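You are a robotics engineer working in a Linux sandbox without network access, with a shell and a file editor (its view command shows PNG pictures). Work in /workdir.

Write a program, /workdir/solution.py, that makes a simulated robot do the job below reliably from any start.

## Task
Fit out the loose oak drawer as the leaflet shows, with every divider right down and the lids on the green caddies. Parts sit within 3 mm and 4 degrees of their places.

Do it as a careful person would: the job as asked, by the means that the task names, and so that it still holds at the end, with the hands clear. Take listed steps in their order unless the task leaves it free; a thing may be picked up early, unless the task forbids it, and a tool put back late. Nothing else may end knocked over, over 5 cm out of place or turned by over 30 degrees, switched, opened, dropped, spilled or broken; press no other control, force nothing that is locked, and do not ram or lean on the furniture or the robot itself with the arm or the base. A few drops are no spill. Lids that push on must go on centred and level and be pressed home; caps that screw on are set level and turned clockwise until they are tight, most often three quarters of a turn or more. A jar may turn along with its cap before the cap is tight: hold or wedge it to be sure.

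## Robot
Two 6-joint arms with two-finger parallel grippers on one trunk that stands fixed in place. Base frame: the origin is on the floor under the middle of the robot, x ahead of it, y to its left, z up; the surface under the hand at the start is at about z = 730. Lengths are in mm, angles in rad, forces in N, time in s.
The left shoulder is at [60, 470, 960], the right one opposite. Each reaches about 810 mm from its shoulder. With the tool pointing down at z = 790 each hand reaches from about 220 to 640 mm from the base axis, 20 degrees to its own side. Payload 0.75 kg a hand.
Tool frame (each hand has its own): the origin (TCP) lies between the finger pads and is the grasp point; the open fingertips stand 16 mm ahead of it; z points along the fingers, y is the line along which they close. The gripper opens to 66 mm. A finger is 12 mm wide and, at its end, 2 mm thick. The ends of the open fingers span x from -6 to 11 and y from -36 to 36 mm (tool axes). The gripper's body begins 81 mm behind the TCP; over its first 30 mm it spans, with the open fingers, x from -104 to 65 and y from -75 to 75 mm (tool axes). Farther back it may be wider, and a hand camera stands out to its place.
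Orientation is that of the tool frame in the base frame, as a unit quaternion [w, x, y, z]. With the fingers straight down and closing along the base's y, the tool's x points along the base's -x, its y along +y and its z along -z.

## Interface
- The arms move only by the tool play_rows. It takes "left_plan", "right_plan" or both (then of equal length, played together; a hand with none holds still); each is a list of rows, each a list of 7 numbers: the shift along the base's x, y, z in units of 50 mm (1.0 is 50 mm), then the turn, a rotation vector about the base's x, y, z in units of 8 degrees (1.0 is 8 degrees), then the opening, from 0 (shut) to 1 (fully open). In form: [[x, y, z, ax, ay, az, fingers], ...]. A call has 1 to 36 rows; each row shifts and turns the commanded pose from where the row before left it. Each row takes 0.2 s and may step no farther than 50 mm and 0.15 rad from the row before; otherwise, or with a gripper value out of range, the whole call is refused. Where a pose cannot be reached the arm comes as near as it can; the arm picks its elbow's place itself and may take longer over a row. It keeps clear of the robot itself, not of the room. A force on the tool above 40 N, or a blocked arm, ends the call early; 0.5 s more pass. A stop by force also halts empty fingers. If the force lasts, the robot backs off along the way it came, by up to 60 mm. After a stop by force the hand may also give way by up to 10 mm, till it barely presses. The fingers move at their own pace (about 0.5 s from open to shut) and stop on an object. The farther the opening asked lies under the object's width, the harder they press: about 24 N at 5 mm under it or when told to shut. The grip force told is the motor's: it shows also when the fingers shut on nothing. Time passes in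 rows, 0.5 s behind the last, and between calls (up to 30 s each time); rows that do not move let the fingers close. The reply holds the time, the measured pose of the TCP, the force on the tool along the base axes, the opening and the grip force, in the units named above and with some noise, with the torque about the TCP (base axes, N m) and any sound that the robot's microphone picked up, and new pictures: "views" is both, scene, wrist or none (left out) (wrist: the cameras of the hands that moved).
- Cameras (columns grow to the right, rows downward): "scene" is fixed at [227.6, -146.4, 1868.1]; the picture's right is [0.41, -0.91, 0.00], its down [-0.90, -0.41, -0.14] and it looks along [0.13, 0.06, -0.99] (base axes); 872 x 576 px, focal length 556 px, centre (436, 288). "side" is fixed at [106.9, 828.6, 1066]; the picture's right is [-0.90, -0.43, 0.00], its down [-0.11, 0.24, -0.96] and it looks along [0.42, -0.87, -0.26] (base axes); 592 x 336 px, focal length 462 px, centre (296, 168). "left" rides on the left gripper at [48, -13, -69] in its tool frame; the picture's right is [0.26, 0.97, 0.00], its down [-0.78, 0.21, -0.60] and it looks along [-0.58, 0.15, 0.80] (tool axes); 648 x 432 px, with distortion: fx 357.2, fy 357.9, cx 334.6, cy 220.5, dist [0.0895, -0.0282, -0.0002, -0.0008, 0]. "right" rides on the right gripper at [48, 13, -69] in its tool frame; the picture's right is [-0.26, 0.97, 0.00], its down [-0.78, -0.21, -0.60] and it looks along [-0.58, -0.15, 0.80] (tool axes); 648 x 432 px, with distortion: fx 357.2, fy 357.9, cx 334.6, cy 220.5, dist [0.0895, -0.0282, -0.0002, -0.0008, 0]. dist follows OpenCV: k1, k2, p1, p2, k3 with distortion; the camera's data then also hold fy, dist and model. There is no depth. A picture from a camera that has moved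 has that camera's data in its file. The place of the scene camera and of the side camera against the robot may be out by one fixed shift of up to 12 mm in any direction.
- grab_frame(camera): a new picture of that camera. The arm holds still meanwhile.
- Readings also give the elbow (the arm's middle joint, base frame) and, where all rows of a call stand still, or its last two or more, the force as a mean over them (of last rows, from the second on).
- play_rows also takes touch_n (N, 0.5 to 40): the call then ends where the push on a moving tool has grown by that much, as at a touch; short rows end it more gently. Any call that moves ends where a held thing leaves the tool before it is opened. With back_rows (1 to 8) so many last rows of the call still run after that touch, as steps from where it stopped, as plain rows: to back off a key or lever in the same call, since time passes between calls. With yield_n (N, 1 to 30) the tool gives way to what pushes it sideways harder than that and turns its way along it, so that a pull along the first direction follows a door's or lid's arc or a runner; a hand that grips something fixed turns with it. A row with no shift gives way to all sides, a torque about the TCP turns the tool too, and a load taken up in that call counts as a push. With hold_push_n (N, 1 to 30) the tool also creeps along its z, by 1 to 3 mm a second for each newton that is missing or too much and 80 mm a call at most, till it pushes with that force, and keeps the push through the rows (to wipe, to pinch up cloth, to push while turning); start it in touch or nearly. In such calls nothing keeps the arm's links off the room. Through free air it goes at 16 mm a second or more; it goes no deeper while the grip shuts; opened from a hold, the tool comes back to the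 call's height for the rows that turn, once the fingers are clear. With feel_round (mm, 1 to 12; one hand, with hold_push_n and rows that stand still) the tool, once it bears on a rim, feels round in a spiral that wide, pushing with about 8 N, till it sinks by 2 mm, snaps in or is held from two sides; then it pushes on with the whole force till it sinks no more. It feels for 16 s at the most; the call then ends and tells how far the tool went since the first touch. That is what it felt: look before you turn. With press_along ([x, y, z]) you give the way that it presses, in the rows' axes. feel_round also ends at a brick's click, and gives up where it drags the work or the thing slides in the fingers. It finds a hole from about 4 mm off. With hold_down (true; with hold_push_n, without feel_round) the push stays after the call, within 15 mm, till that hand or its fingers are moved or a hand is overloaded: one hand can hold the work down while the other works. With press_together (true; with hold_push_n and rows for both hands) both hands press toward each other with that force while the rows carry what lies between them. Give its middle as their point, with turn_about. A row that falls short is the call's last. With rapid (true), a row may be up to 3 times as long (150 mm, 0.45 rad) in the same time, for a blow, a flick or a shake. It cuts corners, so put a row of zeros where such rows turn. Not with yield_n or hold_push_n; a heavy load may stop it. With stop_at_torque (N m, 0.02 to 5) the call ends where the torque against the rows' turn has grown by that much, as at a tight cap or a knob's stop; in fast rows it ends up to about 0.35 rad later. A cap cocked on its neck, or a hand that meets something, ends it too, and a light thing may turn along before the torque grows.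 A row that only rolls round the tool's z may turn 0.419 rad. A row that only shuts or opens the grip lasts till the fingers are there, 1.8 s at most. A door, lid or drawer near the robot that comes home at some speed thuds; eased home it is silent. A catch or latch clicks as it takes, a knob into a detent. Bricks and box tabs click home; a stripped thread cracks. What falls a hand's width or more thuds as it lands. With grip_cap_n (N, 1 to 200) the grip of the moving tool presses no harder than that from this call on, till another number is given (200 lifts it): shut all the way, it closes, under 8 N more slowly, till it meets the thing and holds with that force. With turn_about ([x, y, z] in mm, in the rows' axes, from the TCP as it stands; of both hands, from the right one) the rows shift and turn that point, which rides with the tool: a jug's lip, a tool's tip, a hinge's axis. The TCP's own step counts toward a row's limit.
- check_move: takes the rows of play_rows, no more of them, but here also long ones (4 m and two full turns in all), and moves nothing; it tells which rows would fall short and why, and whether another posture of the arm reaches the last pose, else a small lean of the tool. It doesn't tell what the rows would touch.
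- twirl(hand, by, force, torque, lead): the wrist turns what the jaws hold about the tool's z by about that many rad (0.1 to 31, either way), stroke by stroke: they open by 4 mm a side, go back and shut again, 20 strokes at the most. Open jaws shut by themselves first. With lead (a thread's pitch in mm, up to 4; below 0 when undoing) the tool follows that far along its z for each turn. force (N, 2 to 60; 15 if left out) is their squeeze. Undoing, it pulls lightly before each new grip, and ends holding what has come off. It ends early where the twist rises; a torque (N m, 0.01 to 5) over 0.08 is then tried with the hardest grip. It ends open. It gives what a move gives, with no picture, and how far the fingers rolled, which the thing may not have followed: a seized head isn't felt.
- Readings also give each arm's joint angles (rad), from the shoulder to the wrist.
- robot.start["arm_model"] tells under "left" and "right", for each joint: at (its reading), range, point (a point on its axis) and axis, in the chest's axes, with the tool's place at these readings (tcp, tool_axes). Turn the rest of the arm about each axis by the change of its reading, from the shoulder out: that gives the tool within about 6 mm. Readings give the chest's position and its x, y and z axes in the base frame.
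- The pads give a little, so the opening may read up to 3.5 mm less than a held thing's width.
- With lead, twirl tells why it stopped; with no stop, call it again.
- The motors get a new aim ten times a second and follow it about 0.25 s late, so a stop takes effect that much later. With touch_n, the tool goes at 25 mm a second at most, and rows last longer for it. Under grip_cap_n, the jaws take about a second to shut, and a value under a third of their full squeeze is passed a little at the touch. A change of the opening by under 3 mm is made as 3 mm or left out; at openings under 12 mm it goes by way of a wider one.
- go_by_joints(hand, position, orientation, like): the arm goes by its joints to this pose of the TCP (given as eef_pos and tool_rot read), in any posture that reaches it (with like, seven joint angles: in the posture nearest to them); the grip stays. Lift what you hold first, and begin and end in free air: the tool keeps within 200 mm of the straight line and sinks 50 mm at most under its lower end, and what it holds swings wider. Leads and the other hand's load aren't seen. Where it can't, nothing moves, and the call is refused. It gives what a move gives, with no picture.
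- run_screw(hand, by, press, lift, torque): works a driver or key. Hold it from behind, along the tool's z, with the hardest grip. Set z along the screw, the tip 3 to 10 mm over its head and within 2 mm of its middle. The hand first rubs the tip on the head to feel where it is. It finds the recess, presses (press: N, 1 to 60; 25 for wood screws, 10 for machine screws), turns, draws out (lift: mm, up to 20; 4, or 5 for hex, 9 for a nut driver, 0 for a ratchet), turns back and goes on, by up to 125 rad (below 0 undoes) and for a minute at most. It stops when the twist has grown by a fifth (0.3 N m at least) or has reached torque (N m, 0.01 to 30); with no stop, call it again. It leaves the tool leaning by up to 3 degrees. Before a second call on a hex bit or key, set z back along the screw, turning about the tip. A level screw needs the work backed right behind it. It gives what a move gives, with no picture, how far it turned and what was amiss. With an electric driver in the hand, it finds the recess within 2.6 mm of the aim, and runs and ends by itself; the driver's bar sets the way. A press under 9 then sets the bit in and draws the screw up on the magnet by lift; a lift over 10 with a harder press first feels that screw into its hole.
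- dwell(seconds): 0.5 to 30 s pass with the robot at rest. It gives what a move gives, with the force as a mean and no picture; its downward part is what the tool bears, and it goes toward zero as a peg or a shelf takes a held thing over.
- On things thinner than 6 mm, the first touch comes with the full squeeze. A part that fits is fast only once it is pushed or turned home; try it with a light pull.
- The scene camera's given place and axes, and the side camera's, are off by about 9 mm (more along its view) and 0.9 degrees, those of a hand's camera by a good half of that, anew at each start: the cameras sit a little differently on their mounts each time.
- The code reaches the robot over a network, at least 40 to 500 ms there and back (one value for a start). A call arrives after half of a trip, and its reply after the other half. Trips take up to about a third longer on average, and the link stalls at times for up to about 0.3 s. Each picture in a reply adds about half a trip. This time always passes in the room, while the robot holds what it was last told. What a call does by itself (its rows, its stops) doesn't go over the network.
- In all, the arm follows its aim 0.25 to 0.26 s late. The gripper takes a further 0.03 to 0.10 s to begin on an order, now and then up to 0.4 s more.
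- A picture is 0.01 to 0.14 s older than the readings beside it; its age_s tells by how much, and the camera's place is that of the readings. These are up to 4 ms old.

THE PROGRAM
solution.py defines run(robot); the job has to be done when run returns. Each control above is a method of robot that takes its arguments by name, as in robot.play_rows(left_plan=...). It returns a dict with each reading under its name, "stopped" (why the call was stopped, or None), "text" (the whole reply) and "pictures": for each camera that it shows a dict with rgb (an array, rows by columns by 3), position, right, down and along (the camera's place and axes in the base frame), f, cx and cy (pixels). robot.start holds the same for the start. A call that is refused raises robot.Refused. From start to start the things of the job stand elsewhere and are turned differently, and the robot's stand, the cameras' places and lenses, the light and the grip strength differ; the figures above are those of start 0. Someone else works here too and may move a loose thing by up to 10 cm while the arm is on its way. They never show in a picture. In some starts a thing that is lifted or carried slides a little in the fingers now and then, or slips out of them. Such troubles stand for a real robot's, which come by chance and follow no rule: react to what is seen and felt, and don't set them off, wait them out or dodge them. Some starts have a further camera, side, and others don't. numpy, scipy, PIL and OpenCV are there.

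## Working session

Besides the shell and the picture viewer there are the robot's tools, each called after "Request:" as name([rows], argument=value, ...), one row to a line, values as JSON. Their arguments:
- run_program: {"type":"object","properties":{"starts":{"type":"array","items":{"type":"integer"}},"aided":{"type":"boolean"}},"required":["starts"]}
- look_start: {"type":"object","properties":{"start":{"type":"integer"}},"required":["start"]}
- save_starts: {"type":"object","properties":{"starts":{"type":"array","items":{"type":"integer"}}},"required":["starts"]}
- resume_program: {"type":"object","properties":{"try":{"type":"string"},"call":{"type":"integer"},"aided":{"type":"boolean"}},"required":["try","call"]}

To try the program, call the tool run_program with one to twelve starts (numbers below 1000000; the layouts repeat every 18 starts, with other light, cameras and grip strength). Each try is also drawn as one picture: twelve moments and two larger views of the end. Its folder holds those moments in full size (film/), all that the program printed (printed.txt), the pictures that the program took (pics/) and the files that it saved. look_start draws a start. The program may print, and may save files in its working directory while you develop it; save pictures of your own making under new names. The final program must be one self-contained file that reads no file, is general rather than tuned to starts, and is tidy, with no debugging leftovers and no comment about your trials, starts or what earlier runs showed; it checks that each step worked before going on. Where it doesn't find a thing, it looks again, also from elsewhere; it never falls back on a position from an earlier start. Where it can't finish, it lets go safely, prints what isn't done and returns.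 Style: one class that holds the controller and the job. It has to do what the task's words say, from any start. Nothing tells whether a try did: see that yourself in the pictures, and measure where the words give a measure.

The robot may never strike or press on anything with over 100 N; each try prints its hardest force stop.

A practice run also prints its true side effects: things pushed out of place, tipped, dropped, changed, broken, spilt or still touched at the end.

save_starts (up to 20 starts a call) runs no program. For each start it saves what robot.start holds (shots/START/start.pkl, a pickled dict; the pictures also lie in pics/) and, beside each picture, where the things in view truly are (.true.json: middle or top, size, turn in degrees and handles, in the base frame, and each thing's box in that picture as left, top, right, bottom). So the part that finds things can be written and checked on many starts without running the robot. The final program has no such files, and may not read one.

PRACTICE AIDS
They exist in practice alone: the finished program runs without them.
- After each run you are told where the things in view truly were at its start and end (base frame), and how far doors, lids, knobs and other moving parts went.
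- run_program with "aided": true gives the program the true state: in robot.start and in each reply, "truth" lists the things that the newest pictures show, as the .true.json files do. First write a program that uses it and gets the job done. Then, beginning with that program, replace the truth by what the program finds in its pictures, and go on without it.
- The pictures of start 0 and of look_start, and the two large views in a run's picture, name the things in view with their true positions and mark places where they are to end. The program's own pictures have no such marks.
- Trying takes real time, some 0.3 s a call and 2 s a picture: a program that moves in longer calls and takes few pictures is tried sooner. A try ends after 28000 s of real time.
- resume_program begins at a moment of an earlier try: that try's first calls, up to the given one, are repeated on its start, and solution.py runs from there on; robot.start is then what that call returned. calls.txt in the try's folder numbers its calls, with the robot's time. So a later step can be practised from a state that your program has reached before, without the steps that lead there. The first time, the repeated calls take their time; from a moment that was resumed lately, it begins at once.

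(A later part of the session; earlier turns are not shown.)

```bash
cd /workdir && wc -l src/*.py && ls dev runs | head -150
```

```text
    82 src/10_geometry.py
   192 src/20_shapes.py
   183 src/25_arm.py
   324 src/30_vision.py
   256 src/32_finding.py
   173 src/35_planning.py
   838 src/50_job.py
  2048 total
dev:
base.py
bundle.py
cal1.pkl
cal2.pkl
cal3.pkl
cl.py
dry.py
e1.py
e2.py
e3.py
e4.py
e5.py
e6.py
ed.py
fake.py
h1.py
jt.py
lg.py
lib.py
mk.py
mont.py
rc_hook.py
replay.py
rp.py
sum.py
sv.py
t1.py
t10.py
t11.py
t12.py
t13.py
t14.py
t15.py
t16.py
t17.py
t18.py
t2.py
t20.py
t21.py
t22.py
t23.py
t24.py
t25.py
t26.py
t27.py
t3.py
t30.py
t31.py
t32.py
t33.py
t34.py
t35.py
t36.py
t37.py
t4.py
t40.py
t41.py
t42.py
t43.py
t44.py
t45.py
t46.py
t47.py
t48.py
t49.py
t5.py
t50.py
t51.py
t52.py
t53.py
t54.py
t55.py
t56.py
t6.py
t7.py
t8.py
t9.py
v.py
vis0.py
wrap.py
x0.py
x1.py
x10.py
x2.py
x3.py
x4.py
x5.py
x6.py
x7.py
x8.py
x9.py

runs:
002_start0
003_start14
003_start2
004_start2
005_start14
006_start14
006_start2
007_start0
008_start0
009_start2
010_start2
011_start2
012_start2
013_start2
014_start2
015_start0
015_start17
016_start17
017_start17
018_start0
019_start0
019_start12
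019_start2
019_start5
020_start0
020_start1
021_start0
021_start3
021_start6
021_start7
022_start18
022_start22
022_start31
022_start35
023_start18
023_start19
023_start20
023_start21
024_start23
024_start24
024_start25
024_start26
025_start22
025_start27
025_start28
025_start33
026_start26
026_start29
026_start30
026_start32
027_start29
028_start34
028_start44
028_start49
028_start53
```

```bash
cd /workdir && cat src/10_geometry.py src/20_shapes.py
```

```text
import heapq
import itertools
from collections import Counter
from functools import partial
from types import SimpleNamespace as Record

import cv2
import numpy as np
from scipy.linalg import block_diag
from scipy.spatial.transform import Rotation

# ---------------------------------------------------------------- poses (4 x 4 matrices, mm)

X, Y, Z = np.eye(3)


def pose(position=(0, 0, 0), axes=np.eye(3)):
    matrix = np.eye(4)
    matrix[:3, :3], matrix[:3, 3] = axes, position
    return matrix


def turn(axis, degrees):
    """The pose that turns about an axis through the origin."""
    return pose(axes=cv2.Rodrigues(np.asarray(axis, float) * np.radians(degrees))[0])


def inverse(matrix):
    return pose(-matrix[:3, 3] @ matrix[:3, :3], matrix[:3, :3].T)


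def place(matrix, points):
    """Points of a frame in the frame's parent; the matrix may be a stack."""
    return points @ np.swapaxes(matrix[..., :3, :3], -1, -2) + (
        matrix[:3, 3] if matrix.ndim == 2 else matrix[..., None, :3, 3])


def moved(matrix, step):
    """The pose after a shift and a turn about its own origin, both in base axes."""
    return pose(matrix[:3, 3] + step[:3], cv2.Rodrigues(np.array(step[3:], float))[0] @ matrix[:3, :3])


def all_moved(matrix, steps):
    poses = np.tile(matrix, (len(steps), 1, 1))
    poses[:, :3, 3] += steps[:, :3]
    poses[:, :3, :3] = Rotation.from_rotvec(steps[:, 3:]).as_matrix() @ matrix[:3, :3]
    return poses


def offset(matrix, origin):
    """The step that `moved` needs to get from origin to matrix."""
    spin = Rotation.from_matrix(matrix[:3, :3] @ origin[:3, :3].T).as_rotvec()
    return np.r_[matrix[:3, 3] - origin[:3, 3], spin]


def unit(vectors):
    return vectors / np.maximum(np.linalg.norm(vectors, axis=-1, keepdims=True), 1e-9)


def spread(mm, degrees):
    """The covariance of a pose with these standard deviations of its shifts and turns."""
    return np.diag(np.r_[np.broadcast_to(mm, 3), np.radians(np.broadcast_to(degrees, 3))] ** 2)


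def resting(mm, degrees):
    """The covariance of a pose that can only slide and turn on a level surface."""
    return spread((mm, mm, 0.05), (0.02, 0.02, degrees))


def heading(matrix):
    return np.degrees(np.arctan2(matrix[1, 0], matrix[0, 0]))


def carried(covariance, frame, point):
    """A covariance given in a frame's own axes, as it shows at a point in base axes."""
    transfer = np.kron(np.eye(2), frame[:3, :3])
    transfer[:3, 3:] = np.cross(frame[:3, :3].T, point - frame[:3, 3]).T
    return transfer @ covariance @ transfer.T


def block(xs, ys, zs):
    return np.array(list(itertools.product(xs, ys, zs)), float)

# ---------------------------------------------------------------- the things, as unions of boxes

OAK, PLY, WALNUT, PAINT, FELT, BRASS, UNKNOWN = range(7)
TOP_COLOUR = np.array([[216, 185, 144], [219, 198, 159], [122, 98, 85], [184, 214, 213],
                       [85, 101, 90], [208, 179, 104], [115, 110, 100]], float)
SIDE_COLOUR = np.array([[112, 87, 58], [85, 69, 42], [44, 31, 22], [66, 78, 72],
                        [110, 90, 62], [150, 112, 50], [115, 110, 100]], float)

BOARD_TOP = 739.0        # height of the kit board, the plane that all measuring refers to
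BOARD_THICK = 9.0
FLOOR, RIM = 10.0, 55.0  # the drawer's floor and the top of its walls, over its underside
LANES = (-65.0, 0.0, 65.0)
SHORT_ROW, LONG_ROW, CELL_ROW = 30.0, -74.0, -106.5
GROOVE = 4.6             # half the width of grooves and notches
NOTCHES = {"lane divider": [(-SHORT_ROW, 8), (-LONG_ROW, 8)], "one-slot divider": [(-LONG_ROW, 8)],
           "long divider": [(x, -8) for x in LANES], "short divider": [(27.5, -8)]}    # the x and z of their middles


def carve(boxes, cut):
    """What is left of boxes (rows of low and high corner) outside the cut."""
    left = []
    for box in boxes:
        if (np.minimum(box[1], cut[1]) <= np.maximum(box[0], cut[0])).any():
            left.append(box)
            continue
        box = box.copy()
        for axis in (2, 0, 1):
            for side, sticks_out in enumerate((box[0, axis] < cut[0, axis], box[1, axis] > cut[1, axis])):
                if sticks_out:
                    piece = box.copy()
                    piece[1 - side, axis] = box[side, axis] = cut[side, axis]
                    left.append(piece)
    return left


def creases(boxes):
    """The straight edges of a union of boxes, as pairs of end points."""
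    ticks = [np.unique(boxes[:, :, axis]) for axis in range(3)]
    full = np.zeros([len(t) + 1 for t in ticks], int)
    for box in boxes:
        full[tuple(slice(*np.searchsorted(ticks[a], box[:, a]) + 1) for a in range(3))] = 1
    edges = []
    for a, b, c in ((0, 1, 2), (1, 2, 0), (2, 0, 1)):
        cells = full.transpose(a, b, c)
        code = cells[:, :-1, :-1] + 2 * cells[:, 1:, :-1] + 4 * cells[:, :-1, 1:] + 8 * cells[:, 1:, 1:]
        code[np.isin(code, (3, 5, 10, 12, 15))] = 0
        for j, k in zip(*np.nonzero(code.any(0))):
            changes = np.flatnonzero(np.diff(code[:, j, k]))
            for first, last in zip(changes, changes[1:]):
                if code[first + 1, j, k]:
                    edge = np.empty((2, 3))
                    edge[:, a], edge[:, b], edge[:, c] = ticks[a][[first, last]], ticks[b][j], ticks[c][k]
                    edges.append(edge)
    return np.array(edges)


def corners(limits):
    return np.array(limits, float).reshape(3, 2).T


def skin(boxes, pitch):
    """Points on the surfaces of boxes."""
    points = []
    for box in boxes:
        grid = block(*[np.linspace(low, high, int(np.ceil((high - low) / pitch)) + 1) for low, high in box.T])
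        points.append(grid[((grid == box[0]) | (grid == box[1])).any(1)])
    return np.concatenate(points)


def make_shape(kind, solids, cuts=(), rounded=(), turns=1):
    """Solids are (material, x0, x1, y0, y1, z0, z1); the rounded ones show no straight edges.
    The shape looks the same in so many `turns` about its upright axis."""
    boxes, materials = [], []
    for material, *limits in solids:
        pieces = [corners(limits)]
        for cut in cuts:
            pieces = carve(pieces, corners(cut))
        boxes += pieces
        materials += [material] * len(pieces)
    edges = creases(np.array(boxes))
    boxes = np.array(boxes + [corners(limits) for _, *limits in rounded])
    materials = np.array(materials + [solid[0] for solid in rounded])
    return Record(kind=kind, boxes=boxes, materials=materials, edges=edges,
                  bounds=np.array([boxes[:, 0].min(0), boxes[:, 1].max(0)]),
                  solids=np.array([corners(limits) for _, *limits in (*solids, *rounded)]),
                  skin=skin([corners(solids[0][1:])], 3) if kind.endswith("divider") else None,
                  outline=skin([corners(limits) for _, *limits in (*solids, *rounded)], 18),
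                  symmetries=[turn(Z, 360 * k / turns) for k in range(turns)])


def divider_shape(kind, material, length, turns=1):
    return make_shape(kind, [(material, -length / 2, length / 2, -4, 4, -16, 16)],
                      [(x - GROOVE, x + GROOVE, -4, 4, z - 8, z + 8) for x, z in NOTCHES[kind]], turns=turns)


def caddy_shape(kind, material):
    return make_shape(kind, [(material, -27, 27, -27, 27, -29, 29)], [(-22, 22, -22, 22, -29, 29)],
                      [(UNKNOWN, -22, 22, -22, 22, -29, -24)], turns=4)


SHAPES = {shape.kind: shape for shape in (
    make_shape("drawer",
               [(PLY, -126, 126, -135, 135, 0, FLOOR), (OAK, -138, 138, -147, -135, 0, RIM),
                (OAK, -138, 138, 135, 147, 0, RIM), (OAK, -138, -126, -135, 135, 0, RIM),
                (OAK, 126, 138, -135, 135, 0, RIM), (PAINT, -147, 147, 147, 165, 0, 100)],
               [(x - GROOVE, x + GROOVE, -140, 140, FLOOR, RIM) for x in LANES]
               + [(-131, 131, y - GROOVE, y + GROOVE, FLOOR, RIM) for y in (SHORT_ROW, LONG_ROW)],
               [(BRASS, -14, 14, 165, 194, 44, 72)]),
    make_shape("board",
               [(FELT, -189, 189, -459, 459, -BOARD_THICK, 0), (PLY, -126, -104, 235, 440, 0, 14),
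                (PLY, 89, 111, 235, 440, 0, 14), (PLY, 90, 130, -305, -205, 0, 14)],
               [(-130, 130, y - 5, y + 5, 4, 14) for y in (-285, -225, 255, 310, 365, 420)]),
    divider_shape("lane divider", OAK, 278),
    divider_shape("one-slot divider", OAK, 278),
    divider_shape("long divider", WALNUT, 260, turns=2),
    divider_shape("short divider", WALNUT, 75),
    caddy_shape("green caddy", PAINT),
    caddy_shape("walnut caddy", WALNUT),
    make_shape("lid", [(OAK, -27, 27, -27, 27, 0, 5), (OAK, -21, 21, -21, 21, -8, 0)], (),
               [(BRASS, -7.5, 7.5, -7.5, 7.5, 5, 23)], turns=4))}
TABLE = make_shape("table", [(PLY, -212, 340, -594, 594, -40, -BOARD_THICK)])
BACKDROP = make_shape("leaflet and tool block",
                      [(UNKNOWN, 215, 260, -160, 410, -9, 100), (UNKNOWN, 245, 360, -160, 410, 100, 270),
                       (UNKNOWN, 219, 289, -360, -170, -9, 55), (UNKNOWN, 232, 276, -255, -200, 55, 220),
                       (UNKNOWN, 236, 272, -335, -295, 55, 200)])

# The places of the leaflet, step by step: the kind of part and its pose in the drawer.
ALONG_LANE = turn(Z, -90)
STEPS = [[("one-slot divider", pose([0, 0, FLOOR + 16]) @ ALONG_LANE)]
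         + [("lane divider", pose([x, 0, FLOOR + 16]) @ ALONG_LANE) for x in (LANES[2], LANES[0])],
         [("long divider", pose([0, LONG_ROW, FLOOR + 16]))],
         [("short divider", pose([x, SHORT_ROW, FLOOR + 16]) @ turn(Z, 180 * (x > 0))) for x in (92.5, -92.5)],
         [("green caddy", pose([x, CELL_ROW, FLOOR + 29])) for x in (97.5, -97.5)]
         + [("walnut caddy", pose([x, CELL_ROW, FLOOR + 29])) for x in (32.5, -32.5)],
         [("lid", pose([x, CELL_ROW, FLOOR + 58])) for x in (97.5, -97.5)]]
KIT = Counter(kind for step in STEPS for kind, _ in step)
OAK_DIVIDERS = ("one-slot divider", "lane divider")


def make_thing(shape, where):
    return Record(shape=shape, kind=shape.kind, pose=where, seat=None, sure=False)


def on_board(matrix):
    """The pose, set level on the board."""
    return pose([*matrix[:2, 3], BOARD_TOP]) @ turn(Z, heading(matrix))


def corner_shifts(shape, where, origin):
    """How far the corners of a shape lie, in one pose, from where they lie in another."""
    points = block(*shape.solids[0].T)
    return place(where, points) - place(origin, points)


def sits_in(part, kind, seat):
    """Whether the part is of this kind and right down in this seat."""
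    return part.kind == kind and part.seat is not None and any(
        (np.abs(corner_shifts(part.shape, part.seat, seat @ twist)) < [5, 5, 2.5]).all() for twist in part.shape.symmetries)


def cast(things, eye, directions):
    """For rays from one point: the distance to the first surface, its material and how far it faces up."""
    count = len(directions)
    if count > 20000:
        halves = [cast(things, eye, half) for half in np.array_split(directions, 2)]
        return tuple(map(np.concatenate, zip(*halves)))
    reach, material, up = np.full(count, np.inf), np.full(count, UNKNOWN), np.ones(count)
    for thing in things:
        start = place(inverse(thing.pose), eye)
        slopes = 1 / (directions @ thing.pose[:3, :3] + 1e-12)
        planes = (thing.shape.bounds - start)[:, None] * slopes
        near = np.flatnonzero((planes.min(0).max(1) < np.minimum(planes.max(0).min(1), reach))
                              & (planes.max(0).min(1) > 0))
        planes = (thing.shape.boxes - start).transpose(1, 0, 2)[:, None] * slopes[near, None]
        entries = np.minimum(*planes)
        enter, leave = entries.max(2), np.maximum(*planes).min(2)
        enter[(enter >= leave) | (enter < 0)] = np.inf
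        box = enter.argmin(1)
        hit = np.flatnonzero(enter.min(1) < reach[near])
        rays, box = near[hit], box[hit]
        face = entries[hit, box].argmax(1)
        reach[rays], material[rays] = enter[hit, box], thing.shape.materials[box]
        up[rays] = -np.sign(slopes[rays, face]) * thing.pose[2, face]
    return reach, material, up


def shade(material, up):
    """The usual colour of a surface."""
    lit = np.clip((up - 0.2) / 0.6, 0, 1)[..., None]
    return lit * TOP_COLOUR[material] + (1 - lit) * SIDE_COLOUR[material]
```

```bash
cd /workdir && cat src/32_finding.py
```

```text
# ---------------------------------------------------------------- finding things anywhere

# How far the tone of each material's top and sides strays, in the units of `tone`.
TONE_SPREAD = np.array([[[0.5, 0.42, 0.8], [0.85, 0.8, 1.4]]] * 5 + [[[1.5, 2.6, 1.8]] * 2, [[2.0, 1.8, 2.6]] * 2])
HUNTING_ORDER = (*OAK_DIVIDERS, "long divider", "lid", "walnut caddy", "green caddy", "short divider")
FLIPS = np.array([np.eye(4), turn(X, 180), turn(X, 90), turn(X, -90), turn(Y, 90), turn(Y, -90)])
EDGE_WIDTH = 20.0        # an edge counts as much as a strip of surface this wide


def sweep(view, thing, world, mm, degrees):
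    """Slides and turns a big thing over a wide range to where the picture shows its edges."""
    for count, tolerance in ((12, mm / 14), (6, 3.0)):
        steps = np.linspace(-1, 1, 2 * count + 1)
        poses = np.array([pose([x * mm, y * mm, 0]) @ thing.pose @ turn(Z, angle * degrees)
                          for x, y, angle in block(steps, steps, steps[::2])])
        samples = edge_samples(view, thing, world, 25)
        thing.pose = poses[np.concatenate([edge_support(view, thing, samples, some, tolerance)
                                           for some in np.array_split(poses, 8)]).argmax()]
        mm, degrees = mm / 8, degrees / 5


def make_evidence(view, world):
    """A coarser view that tells for each pixel how badly each material, as a top, slope or side, explains it."""
    shrink = 2 if view.dist.any() else 1
    image = cv2.resize(view.rgb.astype(np.float32), None, fx=1 / shrink, fy=1 / shrink, interpolation=cv2.INTER_AREA)
    coarse = Record(pose=view.pose, focal=view.focal / shrink, centre=(view.centre + 0.5) / shrink - 0.5, dist=view.dist,
                    image=image, gradients={}, free=view.free[::shrink, ::shrink], view=view)
    tones, costs = tone(image / view.gain), []
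    for top, side, widths in zip(tone(TOP_COLOUR), tone(SIDE_COLOUR), TONE_SPREAD):
        gaps = (tones - np.array([top, side])[:, None, None]) / widths[:, None, None]
        gaps[0, ..., 2] *= np.where(gaps[0, ..., 2] < 0, 0.6, 1)    # shadows fall on tops
        as_top, as_side = np.float32((gaps * gaps).sum(3) / 2 + np.log(widths).sum(1)[:, None, None])
        costs += [as_top, np.minimum(as_top, as_side), as_side]
    least = np.min(costs, axis=0)
    coarse.costs = np.stack([np.minimum(cost - least, 6).astype(np.float16) for cost in costs], 2)
    coarse.costs[..., [3 * OAK, 3 * PLY]] *= image.max(2, keepdims=True) < 249    # glare takes the hue from pale wood
    coarse.rays = sight_lines(coarse, pixel_grid(coarse, 1)).astype(np.float32)
    coarse.depth, coarse.surface = np.full(image.shape[:2], np.inf), np.full(image.shape[:2], 3 * UNKNOWN, np.uint8)
    explain(coarse, world)
    coarse.free = coarse.free & (coarse.surface < 3 * UNKNOWN)
    return coarse


def surface_kind(material, up):
    return (3 * material + (up < 0.95) + (up < 0.3)).astype(np.uint8)


def explain(evidence, things):
    """Adds things to what is known in a view. Their blurred outlines tell little about other things."""
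    depth, material, up = (values.reshape(evidence.depth.shape)
                           for values in cast(things, evidence.pose[:3, 3], evidence.rays))
    evidence.surface = np.where(depth < evidence.depth, surface_kind(material, up), evidence.surface)
    evidence.depth = np.minimum(depth, evidence.depth)
    usual, in_other_light = (np.take_along_axis(evidence.costs, kinds[..., None], 2)[..., 0]
                             for kinds in (evidence.surface, evidence.surface // 3 * 3 + 1))
    known = np.minimum(usual, in_other_light + 1)
    evidence.outline = cv2.morphologyEx(evidence.surface, cv2.MORPH_GRADIENT, np.ones((3, 3), np.uint8)) > 0
    evidence.known = np.minimum(known, np.where(evidence.outline, 1, 3))


def surface_samples(shape, random, count=200):
    """Random points on a part, with their normals, their materials, and whether they lie over a hollow."""
    sizes = shape.solids[:, 1] - shape.solids[:, 0]
    areas = (sizes.prod(1, keepdims=True) / sizes).ravel()
    solid, axis = np.divmod(np.searchsorted(areas.cumsum(), (np.arange(count) + 0.5) * areas.sum() / count), 3)
    share, sides = (np.arange(count)[:, None] // 2 * [0.8192, 0.6710, 0.5497] + random.random(3)) % 1, np.arange(count) % 2
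    share[np.arange(count), axis] = sides
    points, normals = shape.solids[solid, 0] + share * sizes[solid], np.eye(3)[axis] * (2 * sides - 1)[:, None]

    def inside(boxes, depth):
        return (np.abs((points - depth * normals)[:, None] - boxes.mean(1)) <= np.ptp(boxes, axis=1) / 2).all(2)

    bare = ~inside(shape.solids, -0.1).any(1) & (inside(shape.solids, 0.1).argmax(1) == solid)
    under = inside(shape.boxes, 0.1)
    materials = shape.materials[under.argmax(1)][bare]
    return Record(points=points[bare], normals=normals[bare], hollow=~under.any(1)[bare],
                  materials=np.where(materials == UNKNOWN, shape.materials[0], materials), area=2 * areas.sum() / count)


def outline_samples(shape, count=110):
    """Points on a part's edges, with their directions and the faces of its main box that they lie on."""
    spans = shape.edges[:, 1] - shape.edges[:, 0]
    ends = np.linalg.norm(spans, axis=1).cumsum()
    marks = (np.arange(count) + 0.5) * ends[-1] / count
    which = np.searchsorted(ends, marks)
    points = shape.edges[which, 1] - unit(spans[which]) * (ends[which] - marks)[:, None]
    faces = np.isclose(points, shape.solids[0, 1]) * 1.0 - np.isclose(points, shape.solids[0, 0])
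    return Record(points=points, along=unit(spans[which]), faces=faces, length=ends[-1] / count)


def spots_in(evidence, points):
    """The pixels of points, and whether nothing known hides them."""
    pixels = project(evidence, points)
    distance = np.linalg.norm(points - evidence.pose[:3, 3], axis=-1)
    return pixels, lookup(evidence.free, pixels) & (distance < lookup(evidence.depth, pixels) + 3)


def support_for(evidences, shape, poses, tolerance, random):
    """For each pose of a part: by how much it would explain the pictures better, and how much of it they show.
    Of many poses, a view weighs only those that are `near` a clue."""
    surface, outline = surface_samples(shape, random), outline_samples(shape)
    support, shown = np.zeros((2, len(poses)))
    for evidence in evidences:
        some = np.flatnonzero(lookup(evidence.near, project(evidence, poses[:, :3, 3]))) if len(poses) > 1 else [0]
        axes = poses[some, :3, :3]
        eyes = (evidence.pose[:3, 3] - poses[some, None, :3, 3]) @ axes
        pixels, clear = spots_in(evidence, place(poses[some], surface.points))
        weight = np.maximum((unit(eyes - surface.points) * surface.normals).sum(2), 0) * surface.area * clear
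        kinds = surface_kind(surface.materials, axes[:, 2] @ surface.normals.T * ~surface.hollow)
        column, row = np.moveaxis(np.rint(pixels).astype(int) * clear[..., None], 2, 0)
        support[some] += (weight * np.maximum(evidence.known[row, column] - evidence.costs[row, column, kinds], -3)).sum(1)
        shown[some] += weight.sum(1)

        pixels, clear = spots_in(evidence, place(poses[some], outline.points))
        tangent = unit(project(evidence, place(poses[some], outline.points + outline.along)) - pixels)[..., None]
        slope = lookup(gradients(evidence, tolerance / 2), pixels)
        strength = np.maximum(np.linalg.norm(slope[:, :, 0] * tangent[:, :, 1] - slope[:, :, 1] * tangent[:, :, 0], axis=2)
                              - 1.5 * np.linalg.norm((slope * tangent).sum(2), axis=2), 0)
        clear &= ((eyes - outline.points) * outline.faces > 0).any(2)
        worth = np.minimum(strength / (strength + 18) - 0.25, np.where(lookup(evidence.outline, pixels), 0, 1))
        support[some] += EDGE_WIDTH * outline.length * (clear * worth).sum(1)
    return support, shown


def presence(evidences, part):
    """How much better the pictures are explained with the part than without it: in all, and for each mm^2 shown."""
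    (support,), (shown,) = support_for(evidences, part.shape, part.pose[None], 1.5, np.random.default_rng(0))
    return support, support / (shown + 300)


def ground_of(world, board):
    """A function that gives the height of the known things at points, a little inside their outlines."""
    origin, eye = board.pose[:2, 3] - [260, 660], board.pose[:3, 3] + 1e6 * Z
    spots = block(origin[0] + 2.5 * np.arange(290), origin[1] + 2.5 * np.arange(540), [BOARD_TOP])
    world = [obstacle(thing.shape.solids, thing.pose) if thing.kind.endswith("caddy") else thing for thing in world]
    heights = (eye[2] - cast(world, eye, unit(spots - eye))[0] * unit(eye - spots)[:, 2]).reshape(290, 540).T
    heights = cv2.erode(np.maximum(heights, 0).astype(np.float32), np.ones((3, 3), np.uint8))
    return lambda points: lookup(heights, (points[..., :2] - origin) / 2.5)


def clues_for(shape, evidences, ground):
    """Where the views show the part's material and nothing known explains it: places and lines of sight."""
    clues = []
    for evidence in evidences:
        odd = (evidence.known - evidence.costs[..., 3 * shape.materials[0]] > 1.5) & evidence.free
        evidence.near = cv2.distanceTransform(np.uint8(~odd), cv2.DIST_L1, 3) < 150
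        rays = evidence.rays[odd.ravel()]
        clues.append(np.c_[evidence.pose[:3, 3] + rays * evidence.depth[odd][:, None], rays])
    clues = np.concatenate(clues)
    return clues[(np.abs(ground(clues) - clues[:, 2]) < 60) & (clues[:, 5] < -0.2)]


def few_per_place(poses, most):
    """The poses, without those that come after so many others in the same square of the bench."""
    taken, kept = Counter(), []
    for where in poses:
        square = tuple(where[:2, 3] // 70)
        taken[square] += 1
        kept += [where] * (taken[square] <= most)
    return np.array(kept)


def hunt(shape, evidences, ground, clues, shunned, random):
    """The resting pose of a part, away from the shunned spots, that best explains the clues."""
    def rest(poses):
        points = place(poses, shape.outline)
        poses[:, 2, 3] += (ground(points) - points[..., 2]).max(1)
        return poses

    surface, sizes = surface_samples(shape, random), np.ptp(shape.solids[0], axis=0) / 2
    levers, count = np.sqrt(sizes @ sizes - sizes ** 2), 6000
    spots, rays = np.split(random.choice(clues, count), 2, axis=1)
    angles = np.c_[random.uniform(0, 360, count), random.choice([0, 90, 180], count, p=[0.6, 0.3, 0.1])]
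    tilts = random.normal(size=(count, 3)) * np.minimum(22 / levers, 0.5) * (random.random((count, 1)) < 0.3)
    poses = np.tile(np.eye(4), (count, 1, 1))
    poses[:, :3, :3] = (Rotation.from_euler("ZX", angles, degrees=True) * Rotation.from_rotvec(tilts)).as_matrix()
    on_top = (poses[:, 2, :3] @ surface.normals.T > 0.5) * ~surface.hollow * random.random((count, len(surface.points)))
    arms = (poses[:, :3, :3] @ surface.points[on_top.argmax(1), :, None])[..., 0]
    poses[:, :3, 3] = spots - arms
    heights = rest(poses)[:, 2, 3] + arms[:, 2]
    poses[:, :3, 3] = spots + rays * ((heights - spots[:, 2]) / rays[:, 2])[:, None] - arms
    count = 700
    for tolerance, kept in ((6, 100), (5, 70), (4, 50), (3, 30), (2.5, 20), (2, 10), (1.5, 5), (1.5, 3), (1.5, 1)):
        support = support_for(evidences, shape, rest(poses), tolerance, random)[0]
        for spot in shunned:
            support -= 1e6 * (np.linalg.norm(poses[:, :3, 3] - spot, axis=1) < 60)
        tilted, overturned = np.abs(poses[:, 2, :3]).max(1) < 0.99999, poses[:, 2, 2] < 0.7
        order = np.argsort(np.abs(support) * (0.1 * tilted + 0.15 * overturned * (len(shape.symmetries) == 4)) - support)
        poses = np.resize(few_per_place(poses[order], 4)[:kept], (count, 4, 4))
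        steps = random.normal(size=(count, 7)) * np.exp(-4 * random.random((count, 7))) * 8 * tolerance
        steps[:kept] = 0
        poses[kept:] = poses[kept:] @ random.choice(FLIPS, count - kept, p=[0.85, 0.07, 0.02, 0.02, 0.02, 0.02])
        tilts = steps[:, 3:6] / levers * (random.random((count, 1)) < 0.3)
        poses[:, :3, 3] += (poses[:, :3, :3] @ (steps[:, :3] * np.sqrt(sizes / sizes.max()))[..., None])[..., 0]
        poses[:, :3, :3] = (Rotation.from_rotvec(np.outer(steps[:, 6] / levers.max(), Z)).as_matrix() @ poses[:, :3, :3]
                            @ Rotation.from_rotvec(tilts).as_matrix())
    return poses[0]


def seek(shape, evidences, world, ground, guesses, random):
    """The part, in a guessed pose or resting anywhere, that the pictures bear out best; None without a sign of it.
    Where the colours suit a part but the edges do not, it is hunted again elsewhere."""
    def weigh(where):
        part = make_thing(shape, where)
        if presence(evidences, part)[1] > 0:
            fit([evidence.view for evidence in evidences], [part], world + [part],
                [(part, spread(3, 8 if shape.kind == "lid" else 4))], (9, 8) * (shape.kind == "lid") + WIDE, spacing=8)
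            support, density = presence(evidences, part)
            part.quality = part.agree * part.seen / (part.seen + 10)
            part.merit = support * (0.1 + part.quality)
            candidates.extend([part] * bool(support > 1500 and density > 0.3))

    clues, candidates, shunned = clues_for(shape, evidences, ground), [], []
    for where in guesses:
        weigh(where)
    while len(clues) > 10 and len(shunned) < min(len(evidences) + 1, 6):
        where = hunt(shape, evidences, ground, clues, shunned, random)
        weigh(where)
        shunned.append(where[:3, 3])
        clues = clues[np.linalg.norm(clues[:, :2] - where[:2, 3], axis=1) > 50]
        if any(part.quality > 0.5 for part in candidates):
            break
    return max(candidates, key=lambda part: part.merit, default=None)


def notch_support(views, world, where, notch):
    """By how much the pictures show a gap in a divider here, and not the same wood as on both sides of it."""
    x, z = notch
    points = np.r_[block([x], (-2, 0, 2), [2 * z]), block([x], (-4, 4), z * np.array([0.5, 0.9, 1.3, 1.7]))]
    normals = np.where(np.abs(points[:, 1:2]) == 4, np.sign(points) * Y, np.sign(z) * Z) @ where[:3, :3].T
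    points, support = place(where, np.r_[points, points - 7.3 * X, points + 7.3 * X]), 0.0
    for view in views:
        rays, pixels = points - view.pose[:3, 3], project(view, points)
        distance = np.linalg.norm(rays, axis=1)
        shown = lookup(view.free, pixels) & (cast(world, view.pose[:3, 3], unit(rays))[0] > distance - 1)
        weight = shown.reshape(3, -1).all(0) * np.maximum(-(unit(rays[:len(normals)]) * normals).sum(1) - 0.15, 0)
        middle, *sides = np.log(lookup(view.image, pixels) + 12).reshape(3, -1, 3)
        contrast = np.abs(sides - middle).max(2).min(0)
        support += weight @ ((contrast - 0.07) / (contrast + 0.07)) * min(view.focal[0] / distance[0], 1.5)
    return support


def tell_notches(views, part, world):
    """Gives a divider the kind and the way round whose notches the pictures bear out; returns by what margin."""
    results, others = [], [thing for thing in world if thing is not part]
    for kind, flip in itertools.product(OAK_DIVIDERS if part.kind in OAK_DIVIDERS else [part.kind],
                                        (np.eye(4), turn(X, 180), turn(Z, 180), turn(Y, 180))):
        if flip[0, 0] > 0 or len(SHAPES[kind].symmetries) == 1:
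            support = sum(notch_support(views, others, part.pose @ flip, notch) for notch in NOTCHES[kind])
            results.append((support, kind, part.pose @ flip))
    results.sort(key=lambda result: -result[0])
    support, part.kind, part.pose = results[0]
    part.shape = SHAPES[part.kind]
    return support - results[1][0]
```

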